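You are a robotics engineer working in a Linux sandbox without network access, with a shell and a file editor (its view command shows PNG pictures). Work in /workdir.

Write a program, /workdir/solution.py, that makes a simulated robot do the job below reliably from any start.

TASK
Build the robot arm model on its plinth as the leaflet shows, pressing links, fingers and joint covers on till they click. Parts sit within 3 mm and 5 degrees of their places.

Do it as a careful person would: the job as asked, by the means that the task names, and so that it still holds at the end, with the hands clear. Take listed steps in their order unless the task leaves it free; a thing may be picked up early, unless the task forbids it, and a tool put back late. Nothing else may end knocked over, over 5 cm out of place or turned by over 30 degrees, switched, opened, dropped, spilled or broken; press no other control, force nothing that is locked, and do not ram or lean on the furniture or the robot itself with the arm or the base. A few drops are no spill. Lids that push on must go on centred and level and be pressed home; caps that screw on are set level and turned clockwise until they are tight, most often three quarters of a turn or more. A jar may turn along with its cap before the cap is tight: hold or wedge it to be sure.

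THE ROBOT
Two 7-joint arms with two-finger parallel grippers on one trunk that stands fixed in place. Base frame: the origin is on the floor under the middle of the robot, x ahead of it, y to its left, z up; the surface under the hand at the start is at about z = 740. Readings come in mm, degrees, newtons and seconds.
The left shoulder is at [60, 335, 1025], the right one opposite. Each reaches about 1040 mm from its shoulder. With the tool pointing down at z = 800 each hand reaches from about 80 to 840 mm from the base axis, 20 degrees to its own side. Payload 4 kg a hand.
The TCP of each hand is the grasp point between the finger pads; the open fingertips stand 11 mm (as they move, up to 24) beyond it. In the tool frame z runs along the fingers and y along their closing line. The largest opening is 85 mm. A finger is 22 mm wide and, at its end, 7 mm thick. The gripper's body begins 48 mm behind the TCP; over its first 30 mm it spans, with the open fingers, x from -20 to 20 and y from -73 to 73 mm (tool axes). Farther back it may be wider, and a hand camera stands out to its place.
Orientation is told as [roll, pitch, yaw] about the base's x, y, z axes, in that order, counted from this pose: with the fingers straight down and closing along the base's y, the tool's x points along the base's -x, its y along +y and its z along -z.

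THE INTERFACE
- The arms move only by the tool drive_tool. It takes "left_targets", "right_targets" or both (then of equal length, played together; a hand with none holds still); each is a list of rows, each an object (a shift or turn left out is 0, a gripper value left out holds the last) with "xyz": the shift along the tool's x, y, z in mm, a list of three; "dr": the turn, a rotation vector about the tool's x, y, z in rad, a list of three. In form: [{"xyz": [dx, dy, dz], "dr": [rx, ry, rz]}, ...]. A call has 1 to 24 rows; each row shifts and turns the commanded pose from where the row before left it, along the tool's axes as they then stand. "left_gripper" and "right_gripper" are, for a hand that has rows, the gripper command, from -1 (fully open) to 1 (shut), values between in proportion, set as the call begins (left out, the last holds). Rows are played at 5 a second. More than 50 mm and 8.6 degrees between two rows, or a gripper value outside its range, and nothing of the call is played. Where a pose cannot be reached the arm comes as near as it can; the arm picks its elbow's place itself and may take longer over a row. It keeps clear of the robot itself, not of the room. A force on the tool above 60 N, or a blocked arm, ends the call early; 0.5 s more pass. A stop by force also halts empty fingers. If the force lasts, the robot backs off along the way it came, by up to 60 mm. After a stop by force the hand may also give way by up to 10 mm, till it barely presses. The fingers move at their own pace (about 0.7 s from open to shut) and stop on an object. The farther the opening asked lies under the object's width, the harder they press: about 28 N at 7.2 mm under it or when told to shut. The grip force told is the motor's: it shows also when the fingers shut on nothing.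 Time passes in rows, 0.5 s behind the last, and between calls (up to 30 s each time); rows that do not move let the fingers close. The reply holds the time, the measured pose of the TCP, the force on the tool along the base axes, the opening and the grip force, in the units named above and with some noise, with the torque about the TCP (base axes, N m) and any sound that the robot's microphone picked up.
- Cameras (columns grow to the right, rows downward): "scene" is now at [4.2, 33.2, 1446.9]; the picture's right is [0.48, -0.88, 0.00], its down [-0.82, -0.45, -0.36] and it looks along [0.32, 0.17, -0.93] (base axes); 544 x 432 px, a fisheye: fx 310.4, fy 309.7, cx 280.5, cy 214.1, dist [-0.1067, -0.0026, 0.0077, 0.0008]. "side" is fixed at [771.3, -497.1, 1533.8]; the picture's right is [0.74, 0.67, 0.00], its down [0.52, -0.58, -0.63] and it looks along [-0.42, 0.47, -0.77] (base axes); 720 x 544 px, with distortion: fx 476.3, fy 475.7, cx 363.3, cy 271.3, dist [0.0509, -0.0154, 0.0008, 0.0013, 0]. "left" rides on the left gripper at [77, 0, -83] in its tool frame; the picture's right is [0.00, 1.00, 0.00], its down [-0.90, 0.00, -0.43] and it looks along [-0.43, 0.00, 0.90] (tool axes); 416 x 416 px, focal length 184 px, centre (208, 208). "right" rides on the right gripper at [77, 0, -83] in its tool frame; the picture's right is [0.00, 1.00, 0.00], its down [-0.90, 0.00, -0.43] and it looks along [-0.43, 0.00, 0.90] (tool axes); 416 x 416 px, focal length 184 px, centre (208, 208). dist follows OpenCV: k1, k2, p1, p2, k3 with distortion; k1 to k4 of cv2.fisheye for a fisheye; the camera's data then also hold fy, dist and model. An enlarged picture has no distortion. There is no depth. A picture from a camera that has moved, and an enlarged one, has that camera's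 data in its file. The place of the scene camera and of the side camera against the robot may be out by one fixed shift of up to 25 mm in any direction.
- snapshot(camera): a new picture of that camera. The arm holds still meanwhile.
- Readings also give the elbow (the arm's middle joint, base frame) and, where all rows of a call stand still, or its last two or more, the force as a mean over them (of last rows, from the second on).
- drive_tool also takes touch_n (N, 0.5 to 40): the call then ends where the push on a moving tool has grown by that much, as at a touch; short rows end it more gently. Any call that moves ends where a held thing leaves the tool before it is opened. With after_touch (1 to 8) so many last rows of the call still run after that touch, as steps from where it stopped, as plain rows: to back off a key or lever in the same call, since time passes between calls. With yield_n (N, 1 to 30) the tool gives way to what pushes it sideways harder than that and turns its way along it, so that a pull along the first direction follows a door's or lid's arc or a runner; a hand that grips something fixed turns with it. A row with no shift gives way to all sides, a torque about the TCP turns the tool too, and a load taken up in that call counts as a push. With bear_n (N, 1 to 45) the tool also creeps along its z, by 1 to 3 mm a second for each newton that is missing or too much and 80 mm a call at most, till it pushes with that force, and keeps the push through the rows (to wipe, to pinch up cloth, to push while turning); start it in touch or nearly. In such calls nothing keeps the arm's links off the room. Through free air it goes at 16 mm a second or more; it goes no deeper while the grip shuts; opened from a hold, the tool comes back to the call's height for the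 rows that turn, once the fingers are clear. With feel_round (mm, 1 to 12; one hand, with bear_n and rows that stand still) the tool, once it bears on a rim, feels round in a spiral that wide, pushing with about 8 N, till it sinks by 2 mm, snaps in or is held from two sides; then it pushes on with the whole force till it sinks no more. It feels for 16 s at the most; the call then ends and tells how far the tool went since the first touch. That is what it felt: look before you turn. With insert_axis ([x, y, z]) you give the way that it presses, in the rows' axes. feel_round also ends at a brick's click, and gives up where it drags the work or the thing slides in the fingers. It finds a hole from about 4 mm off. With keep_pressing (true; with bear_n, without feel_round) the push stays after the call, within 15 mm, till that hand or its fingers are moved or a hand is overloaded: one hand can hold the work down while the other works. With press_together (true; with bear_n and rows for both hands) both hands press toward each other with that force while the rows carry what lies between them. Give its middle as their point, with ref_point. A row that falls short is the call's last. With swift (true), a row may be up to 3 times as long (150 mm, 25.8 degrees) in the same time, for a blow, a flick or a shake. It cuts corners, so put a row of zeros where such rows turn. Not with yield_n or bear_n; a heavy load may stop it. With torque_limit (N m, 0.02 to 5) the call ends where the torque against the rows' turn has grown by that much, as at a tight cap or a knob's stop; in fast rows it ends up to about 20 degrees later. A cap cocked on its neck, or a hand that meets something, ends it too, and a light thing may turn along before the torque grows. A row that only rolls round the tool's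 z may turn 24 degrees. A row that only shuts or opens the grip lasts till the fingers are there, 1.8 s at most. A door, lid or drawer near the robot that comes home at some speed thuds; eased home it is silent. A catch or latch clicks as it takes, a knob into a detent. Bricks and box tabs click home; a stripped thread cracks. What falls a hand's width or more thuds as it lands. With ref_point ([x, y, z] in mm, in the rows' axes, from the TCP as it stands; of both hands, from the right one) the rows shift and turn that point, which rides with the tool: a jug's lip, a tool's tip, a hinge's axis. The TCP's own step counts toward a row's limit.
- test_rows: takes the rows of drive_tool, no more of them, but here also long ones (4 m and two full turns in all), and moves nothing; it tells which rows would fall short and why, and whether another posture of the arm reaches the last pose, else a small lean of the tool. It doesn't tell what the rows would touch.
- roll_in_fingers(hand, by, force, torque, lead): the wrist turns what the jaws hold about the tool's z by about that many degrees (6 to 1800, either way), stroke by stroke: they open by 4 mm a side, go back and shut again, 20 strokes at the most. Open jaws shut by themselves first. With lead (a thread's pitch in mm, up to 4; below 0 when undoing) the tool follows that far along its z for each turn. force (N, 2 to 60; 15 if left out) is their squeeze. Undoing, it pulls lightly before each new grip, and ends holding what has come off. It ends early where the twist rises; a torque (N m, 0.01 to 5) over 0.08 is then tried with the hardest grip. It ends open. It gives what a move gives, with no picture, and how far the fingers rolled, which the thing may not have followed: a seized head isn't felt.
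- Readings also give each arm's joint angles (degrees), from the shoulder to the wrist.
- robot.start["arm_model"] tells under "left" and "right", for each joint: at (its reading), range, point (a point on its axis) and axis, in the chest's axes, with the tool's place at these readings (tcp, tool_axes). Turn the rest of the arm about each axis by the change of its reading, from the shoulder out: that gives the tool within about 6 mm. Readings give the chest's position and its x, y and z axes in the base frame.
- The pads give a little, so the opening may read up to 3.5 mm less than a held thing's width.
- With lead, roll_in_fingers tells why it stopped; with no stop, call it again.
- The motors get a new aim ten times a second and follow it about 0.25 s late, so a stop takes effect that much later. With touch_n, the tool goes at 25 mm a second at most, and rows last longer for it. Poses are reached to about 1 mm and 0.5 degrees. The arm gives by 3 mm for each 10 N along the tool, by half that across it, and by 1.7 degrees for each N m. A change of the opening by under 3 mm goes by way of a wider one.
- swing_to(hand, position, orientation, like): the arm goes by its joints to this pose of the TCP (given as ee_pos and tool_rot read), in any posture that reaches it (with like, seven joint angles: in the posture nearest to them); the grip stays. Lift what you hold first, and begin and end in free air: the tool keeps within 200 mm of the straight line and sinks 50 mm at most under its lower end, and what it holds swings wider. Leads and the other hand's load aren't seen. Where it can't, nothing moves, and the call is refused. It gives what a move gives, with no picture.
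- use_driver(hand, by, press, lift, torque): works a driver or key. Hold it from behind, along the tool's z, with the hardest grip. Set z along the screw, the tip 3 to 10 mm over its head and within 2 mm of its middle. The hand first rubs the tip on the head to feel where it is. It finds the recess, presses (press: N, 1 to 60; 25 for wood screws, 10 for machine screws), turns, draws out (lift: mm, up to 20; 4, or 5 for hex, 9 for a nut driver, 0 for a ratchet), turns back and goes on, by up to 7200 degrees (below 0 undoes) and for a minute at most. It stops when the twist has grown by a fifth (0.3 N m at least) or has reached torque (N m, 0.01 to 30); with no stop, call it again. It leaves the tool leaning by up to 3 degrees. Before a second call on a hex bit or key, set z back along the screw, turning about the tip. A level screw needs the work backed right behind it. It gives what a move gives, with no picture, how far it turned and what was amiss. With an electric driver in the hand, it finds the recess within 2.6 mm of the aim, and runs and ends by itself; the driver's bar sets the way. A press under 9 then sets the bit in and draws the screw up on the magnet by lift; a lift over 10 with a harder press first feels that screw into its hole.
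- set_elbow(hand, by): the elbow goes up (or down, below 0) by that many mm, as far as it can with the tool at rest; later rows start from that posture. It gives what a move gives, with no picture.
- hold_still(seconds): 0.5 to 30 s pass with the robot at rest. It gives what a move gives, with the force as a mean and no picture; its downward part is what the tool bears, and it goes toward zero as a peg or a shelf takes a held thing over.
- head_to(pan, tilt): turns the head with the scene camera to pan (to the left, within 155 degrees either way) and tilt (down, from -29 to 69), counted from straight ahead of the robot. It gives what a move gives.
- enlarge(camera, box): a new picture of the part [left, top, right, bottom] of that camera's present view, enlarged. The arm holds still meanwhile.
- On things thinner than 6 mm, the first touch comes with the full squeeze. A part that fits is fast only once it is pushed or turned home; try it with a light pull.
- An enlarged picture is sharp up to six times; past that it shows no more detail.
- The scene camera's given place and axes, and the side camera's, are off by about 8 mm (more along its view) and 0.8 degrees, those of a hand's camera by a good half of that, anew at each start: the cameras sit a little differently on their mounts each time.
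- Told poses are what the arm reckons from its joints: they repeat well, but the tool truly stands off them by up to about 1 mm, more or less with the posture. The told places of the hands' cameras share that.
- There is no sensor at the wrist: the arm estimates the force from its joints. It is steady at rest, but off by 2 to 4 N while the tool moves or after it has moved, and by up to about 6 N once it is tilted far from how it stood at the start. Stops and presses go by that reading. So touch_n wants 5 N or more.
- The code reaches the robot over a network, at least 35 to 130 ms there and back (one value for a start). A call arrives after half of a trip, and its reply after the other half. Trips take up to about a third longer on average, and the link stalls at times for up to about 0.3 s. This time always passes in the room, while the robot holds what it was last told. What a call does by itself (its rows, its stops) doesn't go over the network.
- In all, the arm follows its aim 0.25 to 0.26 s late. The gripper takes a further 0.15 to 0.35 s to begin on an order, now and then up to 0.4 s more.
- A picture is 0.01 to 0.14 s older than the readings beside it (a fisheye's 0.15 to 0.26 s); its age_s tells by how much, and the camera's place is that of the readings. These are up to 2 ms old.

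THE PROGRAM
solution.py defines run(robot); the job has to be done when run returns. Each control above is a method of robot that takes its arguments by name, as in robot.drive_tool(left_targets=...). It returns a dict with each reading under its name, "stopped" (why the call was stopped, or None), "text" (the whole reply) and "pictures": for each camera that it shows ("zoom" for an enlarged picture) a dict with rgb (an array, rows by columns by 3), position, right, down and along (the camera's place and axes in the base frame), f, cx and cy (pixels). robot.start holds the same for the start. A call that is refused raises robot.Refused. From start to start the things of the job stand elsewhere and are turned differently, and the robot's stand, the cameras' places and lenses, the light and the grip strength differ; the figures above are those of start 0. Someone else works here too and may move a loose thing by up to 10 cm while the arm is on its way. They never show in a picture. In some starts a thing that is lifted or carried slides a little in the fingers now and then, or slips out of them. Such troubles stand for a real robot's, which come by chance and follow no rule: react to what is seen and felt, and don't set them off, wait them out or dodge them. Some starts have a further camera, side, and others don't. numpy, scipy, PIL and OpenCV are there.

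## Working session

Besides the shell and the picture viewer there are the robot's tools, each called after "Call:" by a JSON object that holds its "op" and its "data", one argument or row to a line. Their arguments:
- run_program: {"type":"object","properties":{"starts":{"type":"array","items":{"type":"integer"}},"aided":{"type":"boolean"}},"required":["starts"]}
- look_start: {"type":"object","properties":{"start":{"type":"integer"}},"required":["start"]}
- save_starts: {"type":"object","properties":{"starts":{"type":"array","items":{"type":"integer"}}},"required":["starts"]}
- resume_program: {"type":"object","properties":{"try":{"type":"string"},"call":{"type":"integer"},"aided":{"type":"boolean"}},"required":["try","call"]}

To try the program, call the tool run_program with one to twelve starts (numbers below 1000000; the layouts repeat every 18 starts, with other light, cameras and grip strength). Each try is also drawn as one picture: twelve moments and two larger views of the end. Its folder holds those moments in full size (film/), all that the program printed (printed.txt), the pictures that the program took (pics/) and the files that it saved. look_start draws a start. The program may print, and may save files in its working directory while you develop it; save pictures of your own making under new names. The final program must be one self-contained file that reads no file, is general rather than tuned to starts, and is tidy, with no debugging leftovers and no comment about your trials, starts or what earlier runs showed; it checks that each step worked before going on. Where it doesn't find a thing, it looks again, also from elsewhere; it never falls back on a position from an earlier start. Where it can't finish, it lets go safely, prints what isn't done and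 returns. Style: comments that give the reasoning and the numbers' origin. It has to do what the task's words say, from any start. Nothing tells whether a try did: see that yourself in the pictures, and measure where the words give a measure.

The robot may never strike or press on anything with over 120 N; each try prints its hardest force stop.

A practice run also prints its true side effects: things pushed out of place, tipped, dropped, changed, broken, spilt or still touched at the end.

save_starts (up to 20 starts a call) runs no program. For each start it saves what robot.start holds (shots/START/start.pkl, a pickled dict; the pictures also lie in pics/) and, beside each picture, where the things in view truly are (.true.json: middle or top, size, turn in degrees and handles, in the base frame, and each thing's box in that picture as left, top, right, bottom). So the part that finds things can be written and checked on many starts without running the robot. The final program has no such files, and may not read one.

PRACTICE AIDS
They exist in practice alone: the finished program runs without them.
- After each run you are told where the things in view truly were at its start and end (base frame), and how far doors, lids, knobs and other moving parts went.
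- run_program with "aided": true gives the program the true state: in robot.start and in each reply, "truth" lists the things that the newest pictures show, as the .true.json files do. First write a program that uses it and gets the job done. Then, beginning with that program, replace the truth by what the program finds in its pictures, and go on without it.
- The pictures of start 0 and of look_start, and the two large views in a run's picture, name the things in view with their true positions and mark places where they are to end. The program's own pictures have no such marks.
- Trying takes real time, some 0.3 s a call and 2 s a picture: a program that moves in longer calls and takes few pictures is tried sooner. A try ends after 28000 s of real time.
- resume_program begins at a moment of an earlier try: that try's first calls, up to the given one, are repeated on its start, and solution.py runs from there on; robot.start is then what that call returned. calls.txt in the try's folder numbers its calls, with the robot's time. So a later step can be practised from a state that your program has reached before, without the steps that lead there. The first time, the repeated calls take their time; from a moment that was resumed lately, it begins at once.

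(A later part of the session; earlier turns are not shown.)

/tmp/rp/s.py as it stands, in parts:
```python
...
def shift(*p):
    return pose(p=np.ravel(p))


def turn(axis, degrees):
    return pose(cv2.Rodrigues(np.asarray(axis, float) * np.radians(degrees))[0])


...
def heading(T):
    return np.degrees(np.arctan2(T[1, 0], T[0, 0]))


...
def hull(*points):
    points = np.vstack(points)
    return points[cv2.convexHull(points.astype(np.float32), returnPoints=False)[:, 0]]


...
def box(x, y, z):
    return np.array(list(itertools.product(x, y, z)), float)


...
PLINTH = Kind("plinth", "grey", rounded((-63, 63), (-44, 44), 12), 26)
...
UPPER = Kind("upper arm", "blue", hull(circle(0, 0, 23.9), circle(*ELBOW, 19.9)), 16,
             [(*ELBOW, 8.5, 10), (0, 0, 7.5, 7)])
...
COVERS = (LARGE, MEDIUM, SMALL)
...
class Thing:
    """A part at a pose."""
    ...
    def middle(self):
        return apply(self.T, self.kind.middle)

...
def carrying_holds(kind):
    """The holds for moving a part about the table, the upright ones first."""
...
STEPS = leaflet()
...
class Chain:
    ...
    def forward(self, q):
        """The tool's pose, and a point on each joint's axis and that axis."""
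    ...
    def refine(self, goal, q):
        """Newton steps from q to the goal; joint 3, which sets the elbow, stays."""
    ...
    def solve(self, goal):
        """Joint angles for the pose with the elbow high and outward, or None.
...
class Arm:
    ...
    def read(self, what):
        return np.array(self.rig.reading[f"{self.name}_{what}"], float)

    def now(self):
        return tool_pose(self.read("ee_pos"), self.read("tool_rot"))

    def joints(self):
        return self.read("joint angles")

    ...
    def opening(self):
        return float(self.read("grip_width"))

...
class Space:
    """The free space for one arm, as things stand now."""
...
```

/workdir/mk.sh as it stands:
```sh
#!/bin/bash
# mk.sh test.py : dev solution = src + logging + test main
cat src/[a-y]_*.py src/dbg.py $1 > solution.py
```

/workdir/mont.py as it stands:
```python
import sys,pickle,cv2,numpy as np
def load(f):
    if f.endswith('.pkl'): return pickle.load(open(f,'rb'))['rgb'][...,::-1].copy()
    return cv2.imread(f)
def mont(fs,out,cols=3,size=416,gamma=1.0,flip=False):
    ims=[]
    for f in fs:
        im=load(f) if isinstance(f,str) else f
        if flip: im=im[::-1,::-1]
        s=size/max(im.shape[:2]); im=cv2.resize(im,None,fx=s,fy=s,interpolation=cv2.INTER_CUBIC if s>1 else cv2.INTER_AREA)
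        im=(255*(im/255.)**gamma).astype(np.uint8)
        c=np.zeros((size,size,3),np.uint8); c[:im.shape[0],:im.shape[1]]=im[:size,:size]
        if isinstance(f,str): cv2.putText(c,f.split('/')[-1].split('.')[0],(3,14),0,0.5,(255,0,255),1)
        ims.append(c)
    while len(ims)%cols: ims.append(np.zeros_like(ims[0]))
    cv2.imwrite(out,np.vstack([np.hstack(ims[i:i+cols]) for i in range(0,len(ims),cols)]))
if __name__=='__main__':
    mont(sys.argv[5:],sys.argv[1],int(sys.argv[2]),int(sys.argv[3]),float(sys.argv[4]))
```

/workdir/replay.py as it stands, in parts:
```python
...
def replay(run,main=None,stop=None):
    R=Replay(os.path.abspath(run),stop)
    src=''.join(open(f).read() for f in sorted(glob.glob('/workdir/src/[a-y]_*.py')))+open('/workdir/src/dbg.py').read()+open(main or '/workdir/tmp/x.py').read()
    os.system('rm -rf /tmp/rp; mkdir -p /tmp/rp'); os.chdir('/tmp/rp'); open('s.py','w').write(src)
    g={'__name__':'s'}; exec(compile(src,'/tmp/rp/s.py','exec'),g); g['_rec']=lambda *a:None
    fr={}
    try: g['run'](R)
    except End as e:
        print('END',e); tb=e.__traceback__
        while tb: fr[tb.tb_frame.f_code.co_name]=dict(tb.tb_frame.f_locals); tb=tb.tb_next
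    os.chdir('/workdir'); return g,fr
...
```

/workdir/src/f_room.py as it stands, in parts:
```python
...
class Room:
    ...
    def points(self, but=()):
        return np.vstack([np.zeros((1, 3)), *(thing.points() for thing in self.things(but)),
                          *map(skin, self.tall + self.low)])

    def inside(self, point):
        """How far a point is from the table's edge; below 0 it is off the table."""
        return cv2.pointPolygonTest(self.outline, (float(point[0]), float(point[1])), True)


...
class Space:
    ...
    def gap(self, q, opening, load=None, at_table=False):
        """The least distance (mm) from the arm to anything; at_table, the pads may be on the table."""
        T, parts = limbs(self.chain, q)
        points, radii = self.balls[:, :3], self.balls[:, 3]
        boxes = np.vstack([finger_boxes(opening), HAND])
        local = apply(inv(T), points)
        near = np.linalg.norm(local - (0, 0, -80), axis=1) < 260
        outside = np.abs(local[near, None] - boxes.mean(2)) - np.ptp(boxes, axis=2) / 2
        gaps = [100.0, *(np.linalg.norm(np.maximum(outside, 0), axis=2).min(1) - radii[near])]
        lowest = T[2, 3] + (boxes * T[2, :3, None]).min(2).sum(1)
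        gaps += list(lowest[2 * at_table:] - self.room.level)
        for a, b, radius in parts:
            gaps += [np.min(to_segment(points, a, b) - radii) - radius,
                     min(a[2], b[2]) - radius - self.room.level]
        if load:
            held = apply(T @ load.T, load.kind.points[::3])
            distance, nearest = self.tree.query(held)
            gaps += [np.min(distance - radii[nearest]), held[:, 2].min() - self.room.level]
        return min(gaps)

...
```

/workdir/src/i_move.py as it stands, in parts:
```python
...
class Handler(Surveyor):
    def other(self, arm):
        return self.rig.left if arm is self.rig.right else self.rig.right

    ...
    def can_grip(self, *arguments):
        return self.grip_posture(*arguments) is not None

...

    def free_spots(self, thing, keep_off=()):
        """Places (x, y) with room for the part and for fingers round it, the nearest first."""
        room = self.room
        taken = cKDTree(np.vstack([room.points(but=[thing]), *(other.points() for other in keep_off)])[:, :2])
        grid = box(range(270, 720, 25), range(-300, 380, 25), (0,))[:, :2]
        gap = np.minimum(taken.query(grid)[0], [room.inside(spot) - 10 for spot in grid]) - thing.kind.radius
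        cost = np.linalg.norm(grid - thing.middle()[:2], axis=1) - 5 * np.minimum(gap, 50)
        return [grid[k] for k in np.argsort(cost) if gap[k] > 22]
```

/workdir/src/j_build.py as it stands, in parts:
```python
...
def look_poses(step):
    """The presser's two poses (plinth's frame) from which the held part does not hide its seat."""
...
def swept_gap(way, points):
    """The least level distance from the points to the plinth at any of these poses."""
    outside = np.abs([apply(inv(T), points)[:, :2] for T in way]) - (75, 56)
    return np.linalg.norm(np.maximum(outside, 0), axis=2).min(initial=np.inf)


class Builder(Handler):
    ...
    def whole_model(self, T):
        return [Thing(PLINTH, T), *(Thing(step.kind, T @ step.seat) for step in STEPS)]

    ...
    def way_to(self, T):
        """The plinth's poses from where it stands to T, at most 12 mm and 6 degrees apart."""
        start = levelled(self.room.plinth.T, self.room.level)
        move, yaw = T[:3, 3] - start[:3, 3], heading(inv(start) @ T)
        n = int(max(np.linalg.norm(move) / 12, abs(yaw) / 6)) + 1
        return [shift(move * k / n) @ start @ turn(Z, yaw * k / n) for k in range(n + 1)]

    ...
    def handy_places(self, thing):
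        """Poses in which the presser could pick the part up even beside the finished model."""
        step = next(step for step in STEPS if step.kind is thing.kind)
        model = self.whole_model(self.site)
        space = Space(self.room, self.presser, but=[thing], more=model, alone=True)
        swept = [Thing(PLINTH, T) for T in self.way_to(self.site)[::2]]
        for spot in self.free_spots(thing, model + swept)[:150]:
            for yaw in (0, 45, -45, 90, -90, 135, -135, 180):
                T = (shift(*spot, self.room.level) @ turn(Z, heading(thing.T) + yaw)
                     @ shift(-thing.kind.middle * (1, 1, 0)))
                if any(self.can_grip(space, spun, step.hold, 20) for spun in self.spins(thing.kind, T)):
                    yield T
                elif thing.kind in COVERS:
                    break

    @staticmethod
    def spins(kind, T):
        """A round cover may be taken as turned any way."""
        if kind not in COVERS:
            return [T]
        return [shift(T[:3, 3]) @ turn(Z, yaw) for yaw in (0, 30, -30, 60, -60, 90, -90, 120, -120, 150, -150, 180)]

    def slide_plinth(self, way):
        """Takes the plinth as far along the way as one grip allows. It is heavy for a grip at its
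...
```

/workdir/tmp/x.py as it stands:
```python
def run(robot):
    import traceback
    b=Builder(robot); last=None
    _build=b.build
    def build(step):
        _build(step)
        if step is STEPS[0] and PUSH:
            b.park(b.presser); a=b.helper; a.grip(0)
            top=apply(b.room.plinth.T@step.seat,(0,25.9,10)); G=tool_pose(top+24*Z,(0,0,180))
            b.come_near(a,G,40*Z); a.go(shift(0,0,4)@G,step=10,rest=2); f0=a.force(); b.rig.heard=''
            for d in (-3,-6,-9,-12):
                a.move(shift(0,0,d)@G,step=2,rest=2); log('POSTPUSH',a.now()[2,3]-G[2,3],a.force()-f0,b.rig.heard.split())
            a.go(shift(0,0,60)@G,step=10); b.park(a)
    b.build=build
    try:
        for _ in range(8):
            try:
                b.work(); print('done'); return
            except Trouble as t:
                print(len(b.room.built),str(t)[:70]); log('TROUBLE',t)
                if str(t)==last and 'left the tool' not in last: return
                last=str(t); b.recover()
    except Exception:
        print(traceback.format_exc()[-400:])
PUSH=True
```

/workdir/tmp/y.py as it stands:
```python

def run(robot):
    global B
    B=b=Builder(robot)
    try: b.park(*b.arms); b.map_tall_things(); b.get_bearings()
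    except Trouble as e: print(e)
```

Call:
{"op": "run_program", "data": {
  "starts": [1,2,3],
  "aided": true
}}

```text
start 1: the program ran to its end; ended at 632 s after 382 calls; force stops 0; side effects: none; picture: runs/015_start1/film.png
truly, at the start (base frame, mm): model plinth middle [545.0, 96.0, 753.0], turned -144.0 degrees; shoulder post middle [352.0, 45.0, 755.0], turned -103.0 degrees; upper arm link middle [451.0, 333.0, 753.0], turned 135.0 degrees; forearm link middle [603.0, 377.0, 752.0], turned -77.0 degrees; gripper body middle [444.0, -94.0, 751.0], turned -165.0 degrees; gripper finger middle [620.0, -180.0, 746.0], turned -99.0 degrees; gripper finger middle [375.0, -99.0, 746.0], turned 156.0 degrees; large joint cover middle [303.0, -154.0, 746.0], turned -119.0 degrees; medium joint cover middle [409.0, 204.0, 746.0], turned -33.0 degrees; small joint cover middle [507.0, -201.0, 746.0], turned 164.0 degrees; orange t-shirt middle [503.0, -416.0, 756.0], its own corners (two of the hem, then the upper outer ends) [[363.0, -507.0, 742.0], [474.0, -379.0, 741.0], [523.0, -384.0, 745.0], [305.0, -437.0, 749.0]], the middle of its top edge [492.0, -310.0, 743.0], 33% lying open
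truly, at the end (base frame, mm): model plinth middle [541.0, 29.0, 753.0], turned -180.0 degrees; shoulder post middle [559.0, 10.0, 795.0], turned -180.0 degrees; upper arm link middle [574.0, 30.0, 862.0], turned -180.0 degrees; forearm link middle [541.0, 46.0, 918.0], turned -180.0 degrees; gripper body middle [485.0, 60.0, 916.0], turned -180.0 degrees; gripper finger middle [620.0, -180.0, 746.0], turned -99.0 degrees; gripper finger middle [502.0, 68.0, 878.0], turned -180.0 degrees; large joint cover middle [303.0, -154.0, 746.0], turned -119.0 degrees; medium joint cover middle [409.0, 204.0, 746.0], turned -33.0 degrees; small joint cover middle [507.0, -201.0, 746.0], turned 164.0 degrees; orange t-shirt middle [503.0, -416.0, 756.0], its own corners (two of the hem, then the upper outer ends) [[363.0, -507.0, 742.0], [474.0, -379.0, 741.0], [523.0, -384.0, 745.0], [305.0, -437.0, 749.0]], the middle of its top edge [492.0, -310.0, 743.0], 33% lying open
0 left arm: stopped in row 4 (left hand): the held thing left the tool; 
1 left arm: stopped (left hand): the held thing left the tool; the comma
5 no hand can move the finger to a good place
5 no hand can move the finger to a good place

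start 2: the program ran to its end; ended at 205 s after 113 calls; force stops 0; side effects: none; picture: runs/015_start2/film.png
truly, at the start (base frame, mm): model plinth middle [422.0, -190.0, 753.0], turned -13.0 degrees; shoulder post middle [366.0, 27.0, 755.0], turned -58.0 degrees; upper arm link middle [354.0, 208.0, 753.0], turned 105.0 degrees; forearm link middle [549.0, 48.0, 752.0], turned -82.0 degrees; gripper body middle [284.0, -123.0, 751.0], turned -179.0 degrees; gripper finger middle [493.0, -320.0, 746.0], turned -3.0 degrees; gripper finger middle [524.0, -59.0, 746.0], turned 97.0 degrees; large joint cover middle [611.0, -354.0, 746.0], turned 173.0 degrees; medium joint cover middle [552.0, -220.0, 746.0], turned -100.0 degrees; small joint cover middle [450.0, -77.0, 746.0], turned -59.0 degrees; robot model leaflet middle [769.0, -88.0, 873.0], turned -85.0 degrees
truly, at the end (base frame, mm): model plinth middle [422.0, -190.0, 753.0], turned -13.0 degrees; shoulder post middle [366.0, 27.0, 755.0], turned -58.0 degrees; upper arm link middle [354.0, 208.0, 753.0], turned 105.0 degrees; forearm link middle [549.0, 48.0, 752.0], turned -82.0 degrees; gripper body middle [284.0, -123.0, 751.0], turned -179.0 degrees; gripper finger middle [493.0, -320.0, 746.0], turned -3.0 degrees; gripper finger middle [524.0, -59.0, 746.0], turned 97.0 degrees; large joint cover middle [611.0, -354.0, 746.0], turned 173.0 degrees; medium joint cover middle [552.0, -220.0, 746.0], turned -100.0 degrees; small joint cover middle [450.0, -77.0, 746.0], turned -59.0 degrees; orange t-shirt middle [453.0, -616.0, 756.0], its own corners (two of the hem, then the upper outer ends) [[313.0, -707.0, 742.0], [425.0, -579.0, 741.0], [474.0, -584.0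, 745.0], [256.0, -637.0, 749.0]], the middle of its top edge [442.0, -510.0, 743.0], 33% lying open
0 no hand can move the forearm to a good place
0 no hand can move the forearm to a good place

start 3: the program ran to its end; ended at 199 s after 117 calls; force stops 0; side effects: none; picture: runs/015_start3/film.png
truly, at the start (base frame, mm): model plinth middle [404.0, 156.0, 753.0], turned -7.0 degrees; shoulder post middle [554.0, 282.0, 755.0], turned 106.0 degrees; upper arm link middle [402.0, 315.0, 753.0], turned -108.0 degrees; forearm link middle [589.0, 115.0, 752.0], turned -23.0 degrees; gripper body middle [331.0, -24.0, 751.0], turned 166.0 degrees; gripper finger middle [687.0, -317.0, 746.0], turned 57.0 degrees; gripper finger middle [601.0, -21.0, 746.0], turned -161.0 degrees; large joint cover middle [448.0, -150.0, 746.0], turned 110.0 degrees; medium joint cover middle [532.0, -213.0, 746.0], turned -158.0 degrees; small joint cover middle [451.0, -364.0, 746.0], turned 112.0 degrees; robot model leaflet middle [809.0, 39.0, 873.0], turned -96.0 degrees
truly, at the end (base frame, mm): model plinth middle [404.0, 156.0, 753.0], turned -7.0 degrees; shoulder post middle [554.0, 282.0, 755.0], turned 106.0 degrees; upper arm link middle [402.0, 315.0, 753.0], turned -108.0 degrees; forearm link middle [589.0, 115.0, 752.0], turned -23.0 degrees; gripper body middle [331.0, -24.0, 751.0], turned 166.0 degrees; gripper finger middle [687.0, -317.0, 746.0], turned 57.0 degrees; gripper finger middle [601.0, -21.0, 746.0], turned -161.0 degrees; large joint cover middle [448.0, -150.0, 746.0], turned 110.0 degrees; medium joint cover middle [532.0, -213.0, 746.0], turned -158.0 degrees; small joint cover middle [451.0, -364.0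, 746.0], turned 112.0 degrees; orange t-shirt middle [503.0, -566.0, 756.0], its own corners (two of the hem, then the upper outer ends) [[363.0, -657.0, 742.0], [474.0, -529.0, 741.0], [523.0, -534.0, 745.0], [305.0, -587.0, 749.0]], the middle of its top edge [492.0, -460.0, 743.0], 33% lying open
0 no hand can move the forearm to a good place
0 no hand can move the forearm to a good place
```

```bash
cd /workdir && grep -v '^   #' runs/015_start1/log.txt | grep -v SURVEY | sed -n '4,$p' | sed 's/  */ /g; s/TRUTH //' | cut -c1-130; grep -B2 'left the tool' runs/015_start1/log.txt | cut -c1-130 | grep '#'
```

```text
SITE [540. 30. 740.37] 180.0
SLIDE left 0 0 8 8
LOOK plinth 22 [545.21 96.75 753.37] -143.9 moved 0.3 d [0.2 0.7 0.4] yaw -144.0 tilt 0
LOOK plinth 22 [540.18 29.56 753.37] -180.0 moved 0.2 d [-0.8 0.6 0.4] yaw -180.0 tilt 0
STEP shoulder post
LOOK shoulder post 22 [351.34 45.16 750.37] -103.5 moved 0.5 d [-0.7 0.2 0.9] yaw -103.0 tilt 0
TROUBLE left arm: stopped in row 4 (left hand): the held thing left the tool; the commanded pose is now the measured one
SITE [540. 30. 740.37] 180.0
STEP shoulder post
LOOK shoulder post 22 [351.19 46.24 750.37] -103.6 moved 0.7 d [-0.8 0.2 0.9] yaw -104.0 tilt 0
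LOAD shoulder post 0.99 [-0.59 0.32 0.63] [-0.09 -0.25 -0.27] d [-0.5 0.2 -0.9] yaw -180.0 tilt 90
LOAD shoulder post 0.99 [-0.13 -0.11 -0.41] [0.04 0.07 0.11] d [-0.5 0.4 -1.4] yaw -180.0 tilt 90
MODEL 2 0.78 [539.26 30.03 740.24] [ 0.03 -0.01] 179.66 d [-1.7 1. 0.2] yaw -180.0 tilt 0
PRESS -10.0 short 9.4 push 0.6 [] side [-1.2 9.35 -0.04]
PRESS -1.0 short 1.3 push 1.2 [] side [-1.2 1.25 -0.33]
PRESS 0.5 short -0.9 push 0.7 [] side [-1. -0.95 -0.33]
PRESS 2.0 short -1.2 push 2.5 [] side [-0.9 -1.25 -0.33]
PRESS 3.5 short -1.3 push 4.5 [] side [-0.94 -1.31 -0.33]
PRESS 5.0 short -1.3 push 7.6 [] side [-0.95 -1.31 -0.33]
MODEL 1 0.98 [539.74 29.88 738.99] [-0.13 0.08] 179.98 d [-0.3 0.3 -1.1] yaw -180.0 tilt 90
POSTPUSH 0.8414288924064977 [ 0.1 -0.7 4.9] []
POSTPUSH 0.8414288924064977 [-2. -1.9 9.1] []
POSTPUSH 0.8414288924064977 [-3.3 -3.8 13.8] []
POSTPUSH 0.7414288924064749 [-4.9 -4.8 18.1] []
STEP upper arm
LOOK upper arm 22 [451.38 333.34 748.37] 134.8 moved 1.5 d [0.4 0.3 0.4] yaw 135.0 tilt 0
TROUBLE left arm: stopped (left hand): the held thing left the tool; the commanded pose is now the measured one
STEP upper arm
LOOK upper arm 22 [455.09 340.78 748.37] 141.0 moved 1.3 d [0.1 0.8 0.4] yaw 141.0 tilt 0
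LOAD upper arm 0.88 [-0.15 0.15 0.34] [-0.06 -0.12 -0.12] d [-0.6 -0. -0.5] yaw 180.0 tilt 90
LOAD upper arm 0.82 [-0.67 -0.26 -0.52] [-0.05 0.18 -0.13] d [-0.7 0.6 -1.2] yaw 180.0 tilt 90
MODEL 2 0.72 [539.27 28.09 738.4 ] [0.87 0.26] -178.9 d [-0.6 -0.2 -1.3] yaw -180.0 tilt 90
PRESS -5.5 short 7.8 push 4.2 [] side [-0.24 0.61 7.8 ]
PRESS -1.0 short 1.8 push 0.6 [] side [0.08 0.4 1.81]
PRESS 0.5 short 0.9 push 2.6 [] side [-0.16 0.59 0.91]
PRESS 2.0 short -0.0 push 4.3 [] side [-0.34 0.79 -0. ]
PRESS 3.5 short -0.0 push 4.8 ['snap'] side [-0.27 0.49 0.03]
MODEL 1 0.78 [539.8 29.04 738.78] [0.73 0.44] -179.91 d [-0.6 0.6 -0.9] yaw -179.0 tilt 90
STEP forearm
LOOK forearm 22 [602.48 377.11 747.37] -76.8 moved 1.7 d [-0.5 0.1 -0.1] yaw -77.0 tilt 0
LOAD forearm 0.79 [2.86 0.86 0.08] [ 0.07 -3.65 -0.32] d [-1.3 -0.4 -0.6] yaw -177.0 tilt 90
LOAD forearm 0.85 [ 0.35 -0.14 0.29] [ 0.1 -0.32 0.07] d [-1.1 -0.7 0.1] yaw -177.0 tilt 90
MODEL 4 0.88 [540.36 28.79 738.91] [0.69 0.47] 179.96 d [-0.1 0.2 -0.8] yaw -179.0 tilt 90
PRESS -5.0 short 6.2 push 4.0 [] side [-0.44 0.47 6.19]
PRESS -1.0 short 0.9 push 0.3 ['snap'] side [-0.01 0.12 0.9 ]
MODEL 1 0.85 [539.7 29. 738.97] [0.82 0.13] -179.41 d [-1.9 -0.9 -1.2] yaw 180.0 tilt 91
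STEP gripper body
LOOK gripper body 22 [443.8 -93.62 747.37] -165.2 moved 0.9 d [-0.2 0.4 0.4] yaw -165.0 tilt 0
LOAD gripper body 1.0 [-0.02 -0.7 0. ] [-0.2 0.31 -0.2 ] d [-0.7 -0.1 -0.6] yaw -179.0 tilt 91
LOAD gripper body 0.98 [-0.13 0.24 0.07] [-0.01 -0.3 -0.08] d [-1.2 0.1 -0.2] yaw -179.0 tilt 91
MODEL 4 0.96 [540.05 29.34 739.42] [1. 0.14] 179.38 d [-1.2 -0. -0.8] yaw 180.0 tilt 91
PRESS -4.5 short 4.3 push -0.0 [] side [-0.02 0.23 4.28]
PRESS -1.0 short 1.0 push -0.2 [] side [0.04 0.28 0.98]
PRESS 0.5 short -0.0 push 0.7 [] side [-0.27 0.46 -0.02]
PRESS 2.0 short -0.8 push 1.6 [] side [-0.42 0.34 -0.82]
PRESS 3.5 short -1.8 push 3.1 ['snap'] side [-0.37 0.38 -1.92]
MODEL 1 0.73 [539.12 28.61 738.68] [2.09 0.01] -179.12 d [-1.4 -0.8 -0.9] yaw -180.0 tilt 92
STEP inner finger
LOOK finger 22 [375.02 -98.93 746.37] 156.3 moved 0.9 d [0. 0.1 0.4] yaw 156.0 tilt 0
LOAD finger 1.0 [-1.56 0.11 0.27] [-0.05 0.18 0.85] d [-0.5 0.3 -1.3] yaw -179.0 tilt 92
LOAD finger 0.96 [-1.36 0.51 -1.65] [-0.03 0.62 -0.32] d [-1. 1.3 -0.1] yaw -179.0 tilt 92
MODEL 4 0.82 [540.32 29.68 738.99] [1.93 0.3 ] 179.76 d [-0.5 0.9 -0.8] yaw -180.0 tilt 92
PRESS -4.0 short 4.5 push -1.3 [] side [-0.01 0.13 4.48]
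PRESS -1.0 short 1.7 push -0.0 [] side [-0.03 0.24 1.67]
PRESS 0.5 short 0.6 push 1.2 ['snap'] side [-0.03 0.5 0.56]
MODEL 1 0.85 [539.53 29.27 738.6 ] [1.74 0.05] 179.75 d [-0.4 -0.3 -1. ] yaw -180.0 tilt 92
STEP outer finger
TROUBLE no hand can move the finger to a good place
STEP outer finger
TROUBLE no hand can move the finger to a good place
   #127 214.8 drive l 2 {'touch_n': 9} [374.4, 39.9, 765.5] [0.1, -15.1, 166.4] F [-0.4, -0.1, 0.7] w 68.0 0.1 q [15, 54, -38, 94,
   #128 216.5 drive l 1 {'left_gripper': 1.0} [374.5, 39.8, 765.7] [0.1, -15.1, 166.4] F [-0.1, 0.6, 0.8] w 51.5 39.2 q [15, 54, -
   #129 218.8 drive l 4  [374.3, 39.6, 810.6] [0.1, -15.0, 166.5] F [1.5, 0.5, 0.5] w 0.0 27.0 q [14, 50, -41, 93, 25, 61, -49] st
   #193 333.4 drive l 1 {'left_gripper': 1.0} [469.0, 369.7, 766.3] [0.1, -14.8, 65.3] F [0.0, 0.7, 2.6] w 47.9 38.5 q [-20, 44, -
   #194 334.8 drive l 4  [469.3, 369.8, 812.0] [0.1, -14.8, 65.4] F [1.2, 1.4, -0.3] w 47.9 38.6 q [-23, 39, -40, 117, 61, 45, 56]
   #195 337.4 swing l 0  [469.1, 368.8, 862.7] [-0.1, -14.8, 65.3] F [0.3, 1.0, 1.6] w 0.0 28.3 q [-24, 31, -40, 115, 48, 48, 68] 
```

```bash
cd /workdir && cat > tmp/t.py <<'E'
from replay import *
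import sys,time
s=open('/workdir/tmp/x.py').read().replace("b=Builder(robot);","global B; B=b=Builder(robot);")
open('/workdir/tmp/y.py','w').write(s)
for run,kind in (('runs/015_start2','FORE'),('runs/015_start3','FORE'),('runs/015_start1','FINGER')):
    g,fr=replay(run,'/workdir/tmp/y.py'); globals().update({k:v for k,v in g.items() if k[0]!='_'})
    th=[t for t in B.room.loose if t.kind is g[kind]][0]
    model=B.whole_model(B.site); swept=[Thing(PLINTH,T) for T in B.way_to(B.site)[::2]]
    sp=B.free_spots(th,model+swept); t0=time.time(); pl=list(B.handy_places(th)); print(run,B.site[:2,3],'spots',len(sp),'places',len(pl),time.time()-t0,[tuple(x.astype(int).tolist()) for x in sp[:8]])
    for arm in B.arms:
        S=Space(B.room,arm,but=[th],alone=True)
        print(arm.name,[(round(h.side),h.lean) for h in carrying_holds(th.kind) if B.can_grip(S,th.T,h,3)][:12])
    print([ (c.min(0).round(),c.max(0).round()) for c in B.room.tall+B.room.low])
E
python3 -c "exec(open('tmp/t.py').read())" 2>&1 | cut -c1-420
```

```text
0 no hand can move the forearm to a good place
0 no hand can move the forearm to a good place
<function run at 0x7f43a1fc5260> [520. -10.] spots 12 places 0 1.0223321914672852 [(545, 175), (520, 175), (570, 175), (545, 150), (520, 150), (495, 150), (570, 150), (545, 200)]
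left [(12, 0), (192, 0), (12, -20), (192, -20), (12, 20), (192, 20), (12, -35), (12, -48)]
right [(12, 0), (192, 0), (12, -20), (192, -20), (12, 20), (192, 20), (12, -35), (192, -35), (192, -48)]
[(array([ 658., -305.,  740.]), array([ 864.,  123., 1031.])), (array([ 247., -674.,  740.]), array([ 630., -481.,  800.]))]
0 no hand can move the forearm to a good place
0 no hand can move the forearm to a good place
<function run at 0x7f439f6a5300> [500. -30.] spots 3 places 0 0.22931814193725586 [(620, 175), (370, -250), (370, -275)]
left [(12, 0), (192, 0), (12, -20), (192, -20), (12, 20), (192, 20), (12, -35), (12, -48)]
right [(12, 0), (192, 0), (12, -20), (192, 20), (12, -35), (12, -48)]
[(array([ 680., -176.,  740.]), array([ 904.,  263., 1032.])), (array([ 299., -668.,  740.]), array([ 687., -432.,  800.]))]
0 left arm: stopped in row 4 (left hand): the held thing left the tool; 
1 left arm: stopped (left hand): the held thing left the tool; the comma
5 no hand can move the finger to a good place
5 no hand can move the finger to a good place
<function run at 0x7f439e6045e0> [540.  30.] spots 259 places 0 10.29130482673645 [(620, -175), (620, -200), (595, -175), (595, -150), (595, -200), (620, -150), (620, -225), (595, -225)]
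left [(90, -20), (0, -20), (60, -20), (270, 20), (180, 20), (240, 20), (90, -35), (0, -35), (60, -35), (120, -35), (90, -48), (60, -48)]
right [(90, 0), (270, 0), (0, 0), (180, 0), (60, 0), (240, 0), (120, 0), (300, 0), (90, -20), (270, -20), (0, -20), (180, -20)]
[(array([ 693., -182.,  740.]), array([ 869.,  237., 1028.])), (array([ 296., -515.,  740.]), array([ 680., -285.,  800.]))]
```

```bash
cd /workdir && python3 - <<'E'
p='src/i_move.py'; s=open(p).read()
a=s.index('    def free_spots(')
s=s[:a]+'''    def free_places(self, thing, keep_off=()):
        """Poses for the part, pegs up, with room all round: the near and the roomy ones first."""
        room, kind = self.room, thing.kind
        taken = cKDTree(np.vstack([room.points(but=[thing]), *(other.points() for other in keep_off)])[:, :2])
        spots = box(range(270, 720, 25), range(-300, 400, 25), (room.level,))
        edge = np.array([room.inside(spot) for spot in spots]) - kind.radius
        rim, found = hull(kind.points[:, :2]), []
        rim = np.vstack([np.linspace(a, b, 1 + int(np.linalg.norm(b - a) / 8))
                         for a, b in zip(rim, np.roll(rim, -1, 0))] + [kind.middle[:2]])
        for yaw in [0] if kind in COVERS else range(-135, 181, 45):
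            T = turn(Z, heading(thing.T) + yaw) @ shift(-kind.middle * (1, 1, 0))
            gap = np.minimum(edge, taken.query(spots[:, None, :2] + rim @ T[:2, :2].T + T[:2, 3])[0].min(1))
            cost = np.linalg.norm(spots - thing.middle(), axis=1) - 5 * np.minimum(gap, 50) + abs(yaw) / 2
            found += [(c, shift(spot) @ T) for c, spot in zip(cost[gap > 18], spots[gap > 18])]
        return [T for _, T in sorted(found, key=lambda pair: pair[0])]
'''
open(p,'w').write(s)
p='src/j_build.py'; s=open(p).read()
a=s.index("        for spot in self.free_spots("); b=s.index("    @staticmethod")
s=s[:a]+'''        for T in self.free_places(thing, model + swept):
            if any(self.can_grip(space, spun, step.hold, 16) for spun in self.spins(thing.kind, T)):
                yield T

'''+s[b:]
open(p,'w').write(s)
p='src/f_room.py'; s=open(p).read()
s=s.replace('''        gaps += list(lowest[2 * at_table:] - self.room.level)
''','''        heights = lowest - self.room.level
        gaps += list(heights[2:][heights[2:] < 4] - 4 if at_table else heights)
''').replace('''at_table, the pads may be on the table."""''','''at_table, the table is no
        obstacle to the pads, nor to the rest of the hand while that stays 4 mm over it."""''')
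open(p,'w').write(s)
E
sed -i 's/sp=B.free_spots(th,model+swept); t0=time.time(); pl=list(B.handy_places(th)); print(run,B.site.*/t0=time.time(); sp=B.free_places(th,model+swept); pl=list(itertools.islice(B.handy_places(th),50)); print(len(sp),len(pl),time.time()-t0,[Thing(th.kind,T).middle()[:2].round().tolist() for T in pl[:5]])/; /for arm in B.arms/,$d' tmp/t.py; python3 -c "exec(open('tmp/t.py').read())" 2>&1 | cut -c1-220
sed -i 's/for d in (-3,-6,-9,-12)/for d in (-8,-14,-20,-26)/' tmp/x.py; ./mk.sh tmp/x.py
```

```text
END call 108: swing_to vs enlarge
280 50 1.6887376308441162 [[545.0, 175.0], [520.0, 150.0], [570.0, 175.0], [520.0, 175.0], [545.0, 125.0]]
END call 112: swing_to vs enlarge
338 50 1.8444366455078125 [[595.0, 125.0], [595.0, 125.0], [620.0, 150.0], [595.0, 150.0], [620.0, 150.0]]
0 left arm: stopped in row 4 (left hand): the held thing left the tool; 
1 left arm: stopped (left hand): the held thing left the tool; the comma
END call 371: swing_to vs drive_tool
2394 50 1.8540129661560059 [[570.0, -125.0], [595.0, -125.0], [595.0, -100.0], [595.0, -150.0], [545.0, -125.0]]
```

Call:
{"op": "run_program", "data": {
  "starts": [2,3,5],
  "aided": true
}}

```text
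start 2: the program ran to its end; ended at 859 s after 470 calls; force stops 0; side effects: none; picture: runs/016_start2/film.png
truly, at the start (base frame, mm): model plinth middle [422.0, -190.0, 753.0], turned -13.0 degrees; shoulder post middle [366.0, 27.0, 755.0], turned -58.0 degrees; upper arm link middle [354.0, 208.0, 753.0], turned 105.0 degrees; forearm link middle [549.0, 48.0, 752.0], turned -82.0 degrees; gripper body middle [284.0, -123.0, 751.0], turned -179.0 degrees; gripper finger middle [493.0, -320.0, 746.0], turned -3.0 degrees; gripper finger middle [524.0, -59.0, 746.0], turned 97.0 degrees; large joint cover middle [611.0, -354.0, 746.0], turned 173.0 degrees; medium joint cover middle [552.0, -220.0, 746.0], turned -100.0 degrees; small joint cover middle [450.0, -77.0, 746.0], turned -59.0 degrees; robot model leaflet middle [769.0, -88.0, 873.0], turned -85.0 degrees
truly, at the end (base frame, mm): model plinth middle [521.0, -10.0, 753.0], turned -180.0 degrees; shoulder post middle [539.0, -30.0, 795.0], turned -180.0 degrees; upper arm link middle [554.0, -10.0, 862.0], turned -180.0 degrees; forearm link middle [521.0, 7.0, 918.0], turned -180.0 degrees; gripper body middle [466.0, 20.0, 916.0], turned -180.0 degrees; gripper finger middle [449.0, 28.0, 878.0], turned -180.0 degrees; gripper finger middle [483.0, 28.0, 878.0], turned -180.0 degrees; large joint cover middle [611.0, -354.0, 746.0], turned 173.0 degrees; medium joint cover middle [552.0, -220.0, 746.0], turned -100.0 degrees; small joint cover middle [444.0, 125.0, 746.0], turned -59.0 degrees; orange t-shirt middle [453.0, -616.0, 756.0], its own corners (two of the hem, then the upper outer ends) [[313.0, -707.0, 742.0], [425.0, -579.0, 741.0], [474.0, -584.0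, 745.0], [256.0, -637.0, 749.0]], the middle of its top edge [442.0, -510.0, 743.0], 33% lying open; robot model leaflet middle [769.0, -88.0, 873.0], turned -85.0 degrees
0 the small cover is not where it was
6 the small cover is not where it was

start 3: the program ran to its end; ended at 266 s after 146 calls; force stops 0; side effects: none; picture: runs/016_start3/film.png
truly, at the start (base frame, mm): model plinth middle [404.0, 156.0, 753.0], turned -7.0 degrees; shoulder post middle [554.0, 282.0, 755.0], turned 106.0 degrees; upper arm link middle [402.0, 315.0, 753.0], turned -108.0 degrees; forearm link middle [589.0, 115.0, 752.0], turned -23.0 degrees; gripper body middle [331.0, -24.0, 751.0], turned 166.0 degrees; gripper finger middle [687.0, -317.0, 746.0], turned 57.0 degrees; gripper finger middle [601.0, -21.0, 746.0], turned -161.0 degrees; large joint cover middle [448.0, -150.0, 746.0], turned 110.0 degrees; medium joint cover middle [532.0, -213.0, 746.0], turned -158.0 degrees; small joint cover middle [451.0, -364.0, 746.0], turned 112.0 degrees; robot model leaflet middle [809.0, 39.0, 873.0], turned -96.0 degrees
truly, at the end (base frame, mm): model plinth middle [393.0, 218.0, 753.0], turned -5.0 degrees; shoulder post middle [554.0, 282.0, 755.0], turned 106.0 degrees; upper arm link middle [402.0, 315.0, 753.0], turned -108.0 degrees; forearm link middle [594.0, 126.0, 752.0], turned -67.0 degrees; gripper body middle [331.0, -24.0, 751.0], turned 166.0 degrees; gripper finger middle [687.0, -317.0, 746.0], turned 57.0 degrees; gripper finger middle [601.0, -21.0, 746.0], turned -161.0 degrees; large joint cover middle [448.0, -150.0, 746.0], turned 110.0 degrees; medium joint cover middle [532.0, -213.0, 746.0], turned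 -158.0 degrees; small joint cover middle [451.0, -364.0, 746.0], turned 112.0 degrees; orange t-shirt middle [503.0, -566.0, 756.0], its own corners (two of the hem, then the upper outer ends) [[363.0, -657.0, 742.0], [474.0, -529.0, 741.0], [523.0, -534.0, 745.0], [305.0, -587.0, 749.0]], the middle of its top edge [492.0, -460.0, 743.0], 33% lying open
0 the fingers met something on the way down to the plinth
0 no hand can move the upper arm to a good place
0 no hand can move the upper arm to a good place

start 5: the program ran to its end; ended at 778 s after 429 calls; force stops 0; side effects: model cover small is still touched; picture: runs/016_start5/film.png
truly, at the start (base frame, mm): model plinth middle [539.0, 63.0, 753.0], turned 164.0 degrees; shoulder post middle [392.0, -70.0, 755.0], turned -107.0 degrees; upper arm link middle [407.0, 208.0, 753.0], turned 93.0 degrees; forearm link middle [563.0, 268.0, 752.0], turned 129.0 degrees; gripper body middle [550.0, -146.0, 751.0], turned 42.0 degrees; gripper finger middle [287.0, -28.0, 746.0], turned -129.0 degrees; gripper finger middle [338.0, -218.0, 746.0], turned -16.0 degrees; large joint cover middle [369.0, -374.0, 746.0], turned 59.0 degrees; medium joint cover middle [462.0, -224.0, 746.0], turned -162.0 degrees; small joint cover middle [257.0, -99.0, 746.0], turned -166.0 degrees; robot model leaflet middle [757.0, 30.0, 873.0], turned -89.0 degrees; orange t-shirt middle [453.0, -516.0, 756.0], its own corners (two of the hem, then the upper outer ends) [[313.0, -607.0, 742.0], [425.0, -479.0, 741.0], [474.0, -484.0, 745.0], [256.0, -537.0, 749.0]], the middle of its top edge [442.0, -410.0, 743.0], 33% lying open
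truly, at the end (base frame, mm): model plinth middle [500.0, -30.0, 753.0], turned 180.0 degrees; shoulder post middle [518.0, -50.0, 795.0], turned 180.0 degrees; upper arm link middle [533.0, -30.0, 862.0], turned 180.0 degrees; forearm link middle [500.0, -14.0, 918.0], turned 180.0 degrees; gripper body middle [445.0, 0.0, 916.0], turned 180.0 degrees; gripper finger middle [428.0, 8.0, 877.0], turned 180.0 degrees; gripper finger middle [462.0, 8.0, 878.0], turned 180.0 degrees; large joint cover middle [369.0, -374.0, 746.0], turned 59.0 degrees; medium joint cover middle [462.0, -224.0, 746.0], turned -162.0 degrees; small joint cover middle [270.0, -100.0, 791.0], turned -75.0 degrees; orange t-shirt middle [453.0, -516.0, 756.0], its own corners (two of the hem, then the upper outer ends) [[313.0, -607.0, 742.0], [425.0, -479.0, 741.0], [474.0, -484.0, 745.0], [256.0, -537.0, 749.0]], the middle of its top edge [442.0, -410.0, 743.0], 33% lying open
6 no free way for the left arm
6 no free way for the left arm
```

```bash
cd /workdir && grep -h POSTPUSH runs/016_start[25]/log.txt; for s in 2 5; do grep -v '^   #' runs/016_start$s/log.txt | grep -E "STEP|snap|TROUBLE|CARRY|SLIDE" | sed 's/  */ /g; s/TRUTH //' | cut -c1-110; done; grep -B12 -m1 TROUBLE runs/016_start3/log.txt | cut -c1-200 | tail -8; ls runs/016_start2/pics | tail -4
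```

```text
POSTPUSH 0.022886388513370548 [-3.3 -2.  14.1] []
POSTPUSH 0.022886388513370548 [-5.  -3.2 24.2] []
POSTPUSH 0.3228863885133251 [-8.4 -5.4 32.4] []
POSTPUSH 0.3228863885133251 [-10.5  -6.   41.1] []
POSTPUSH 1.6208612085130198 [-4.1 -2.9 17.9] []
POSTPUSH 1.6208612085130198 [-6.4 -3.4 26.9] []
POSTPUSH 1.8208612085130653 [-8.4 -5.4 36.4] []
POSTPUSH 1.8208612085130653 [-10.6  -6.9  45.8] []
CARRY forearm left 191.513831184487 0 [548.04 46.37 745.75] -> [545. 175. 746.93] 0
CARRY finger right 90 0 [522.93 -60.14 745.83] -> [ 595. -150. 745.93] -45
CARRY small cover left 0 0 [450.01 -77.52 745.4 ] -> [445. 125. 745.43] 0
TROUBLE the small cover is not where it was
SLIDE left 0 0 29 29
STEP shoulder post
STEP upper arm
PRESS 3.5 short -1.5 push 5.1 ['snap'] side [-0.19 0.48 -1.48]
STEP forearm
PRESS -1.0 short 0.6 push -0.6 ['snap'] side [ 0.07 -0.28 0.61]
STEP gripper body
PRESS 3.5 short -1.0 push 5.9 ['snap'] side [-0.19 0.07 -1.07]
STEP inner finger
PRESS 2.0 short -1.1 push 3.9 ['snap'] side [-0.67 -0.02 -1.07]
STEP outer finger
CARRY finger right 90 0 [ 492.67 -319.67 745.81] -> [ 445. -275. 745.93] 0
PRESS 2.0 short -0.8 push 2.5 ['snap'] side [-0.27 -0.04 -0.74]
STEP small cover
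TROUBLE the small cover is not where it was
CARRY shoulder post left 270 0 [390.72 -68.93 750.77] -> [ 345. -125. 749.75] 0
SLIDE left 0 0 10 10
STEP shoulder post
STEP upper arm
PRESS 2.0 short -0.3 push 3.6 ['snap'] side [-0.33 0.6 -0.28]
STEP forearm
PRESS 0.5 short -0.2 push 2.9 ['snap'] side [ 0.21 0.7 -0.21]
STEP gripper body
PRESS 2.0 short -0.8 push 3.5 ['snap'] side [-0.27 0.35 -0.8 ]
STEP inner finger
PRESS 2.0 short -0.9 push 2.8 ['snap'] side [ 0.09 0.43 -0.92]
STEP outer finger
PRESS 2.0 short -0.7 push 4.1 ['snap'] side [ 0.36 0.41 -0.68]
STEP small cover
TROUBLE no free way for the left arm
STEP small cover
TROUBLE no free way for the left arm
   #126 232.2 swing r 0  [633.0, -232.3, 1012.7] [-3.1, 4.3, -158.3] F [0.1, 0.6, 1.1] w 52.7 0.0 q [-13, 44, -48, 60, 28, 83, -5]  
   #127 238.3 swing r 0  [409.6, -464.8, 1059.4] [0.0, 0.0, -90.1] F [0.1, 0.8, 2.8] w 52.7 0.1 q [-56, 14, -44, 92, 10, 78, 101]  
   #128 246.7 swing l 0  [391.7, 203.2, 845.9] [-0.3, 0.1, 173.3] F [0.6, -0.7, -1.4] w 85.3 0.1 q [-11, 32, -44, 119, 33, 42, -48]  
   #129 248.5 drive l 1 {'left_gripper': 0.39} [391.7, 203.3, 846.0] [-0.2, 0.1, 173.3] F [0.1, -0.3, -1.0] w 26.0 0.1 q [-11, 32, -45, 119, 33, 42, -48]  
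LOOK plinth 22 [404.26 155.26 752.68] -7.1 moved 0.9 TRUTH d [ 0.3 -0.7 -0.3] yaw -7.0 tilt 0
   #131 250.2 drive l 4  [392.0, 203.1, 805.7] [-0.2, 0.1, 172.9] F [-1.1, 0.2, -1.2] w 26.0 0.1 q [-7, 36, -38, 121, 39, 36, -52]  
   #132 252.0 drive l 2 {'touch_n': 9} [391.1, 203.2, 789.6] [-0.2, 0.0, 172.9] F [-1.8, 0.0, -1.3] w 26.0 0.1 q [-5, 38, -36, 122, 41, 33, -54] stopped in row 1 (left hand): the force on the tool cha
TROUBLE the fingers met something on the way down to the plinth
519_zoom.json
519_zoom.png
520_zoom.json
520_zoom.png
```

```bash
cd /workdir
python3 mont.py tmp/m.png 2 416 1.0 runs/016_start2/pics/5{19,20}_zoom.png
```

```text
(no output)
```

View /workdir/tmp/m.png

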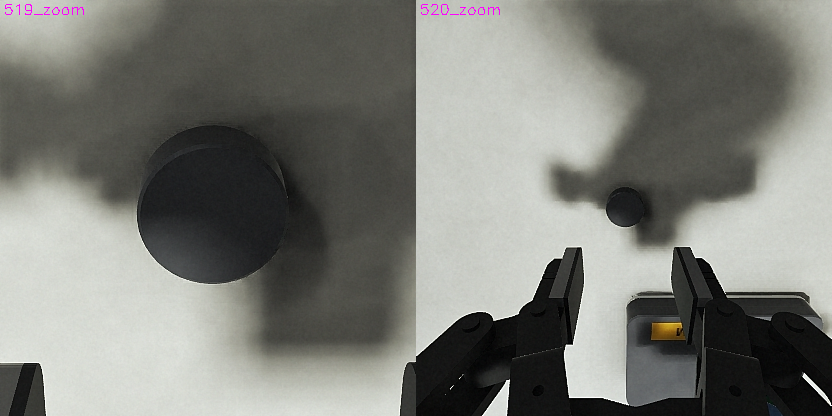

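```bash
cd /workdir && cat > tmp/t.py <<'E'
from replay import *
import sys,time
s=open('/workdir/tmp/x.py').read().replace("b=Builder(robot);","global B; B=b=Builder(robot);")
open('/workdir/tmp/y.py','w').write(s)
g,fr=replay('runs/016_start5','/workdir/tmp/y.py'); globals().update({k:v for k,v in g.items() if k[0]!='_'})
arm=B.presser; step=STEPS[6]; S=Space(B.room,arm)
seated=B.room.plinth.T@step.seat@step.hold.G; st=shift((B.room.plinth.T@look_poses(step)[0]-seated)[:3,3])@seated
q=arm.chain.refine(st,arm.chain.solve(seated)); a=arm.joints()
print(a,S.gap(a,arm.opening(),arm.load),q,S.gap(q,arm.opening(),arm.load)); print(B.room.inside(arm.now()[:3,3]),B.room.outline.min(0),B.room.outline.max(0))
for t in np.linspace(0,1,9):
    k=a+(q-a)*t; T=arm.chain.forward(k)[0]; print(T[:3,3],round(S.gap(k,arm.opening(),arm.load)),round(B.room.inside(T[:3,3])))
E
python3 -c "exec(open('tmp/t.py').read())" 2>&1 | cut -c1-220
```

```text
6 no free way for the left arm
6 no free way for the left arm
[ 30.7  55.1 -58.9  97.   53.8  60.6 162. ] 45.88565876416817 [-51.06  89.28 -62.   124.22 -43.81  28.44 152.73] 38.77493427333364
68.33622544054965 [ 198.27 -653.88] [1053.41  408.92]
[270.   -99.66 810.89] 46 68
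[247.49 -46.73 786.19] 18 45
[223.28 -15.74 785.17] 13 21
[209.9   -3.79 802.05] 29 7
[215.43  -2.71 829.84] 55 13
[241.85  -2.1  861.44] 43 39
[285.15   7.4  890.68] 47 83
[337.04  31.44 913.18] 42 134
[387.74  70.84 926.79] 39 185
```

```bash
cd /workdir && cat > tmp/t.py <<'E'
from replay import *
import sys,time
s=open('/workdir/tmp/x.py').read().replace("b=Builder(robot);","global B; B=b=Builder(robot);")
open('/workdir/tmp/y.py','w').write(s)
g,fr=replay('runs/016_start3','/workdir/tmp/y.py'); globals().update({k:v for k,v in g.items() if k[0]!='_'})
th=[t for t in B.room.loose if t.kind is UPPER][0]
print(B.site[:3,3],len(list(itertools.islice(B.handy_places(th),50))), swept_gap([B.room.plinth.T],th.points()))
for arm in B.arms:
    S=Space(B.room,arm,but=[th],alone=True)
    for h in carrying_holds(th.kind):
        q=arm.chain.solve(th.T@h.G); print(arm.name,round(h.side),h.lean,None if q is None else (q.round(),round(S.gap(q,h.opening,at_table=True),1)))
E
python3 -c "exec(open('tmp/t.py').read())" 2>&1 | cut -c1-120 | grep -v None; ls shots | tr '\n' ' '
```

```text
0 the fingers met something on the way down to the plinth
0 no hand can move the upper arm to a good place
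0 no hand can move the upper arm to a good place
[500.   -30.   739.68] 50 11.848318981057076
left 111 0 (array([-29.,  45., -45., 125.,  60.,  35., -64.]), np.float64(0.0))
left 291 0 (array([-29.,  45., -45., 125.,  60.,  35., 116.]), np.float64(0.0))
left 291 -20 (array([-27.,  54., -45., 105.,  36.,  60., 141.]), np.float64(0.0))
left 111 20 (array([-27.,  54., -45., 105.,  36.,  60., -39.]), np.float64(0.0))
left 291 -35 (array([-24.,  64., -45.,  89.,  31.,  79., 146.]), np.float64(0.0))
left 291 -48 (array([-21.,  73., -45.,  76.,  28.,  94., 149.]), np.float64(0.0))
right 111 -20 (array([ 57.,  74., -45.,  44.,  66.,  73., -91.]), np.float64(0.0))
right 291 20 (array([ 57.,  74., -45.,  44.,  66.,  73.,  89.]), np.float64(0.0))
right 111 -35 (array([  60.,   75.,  -45.,   54.,   84.,   74., -109.]), np.float64(0.0))
right 111 -48 (array([  64.,   78.,  -45.,   58.,   99.,   81., -120.]), np.float64(0.0))
0 1 10 11 12 13 14 15 16 17 2 3 4 5 6 7 8 9 
```

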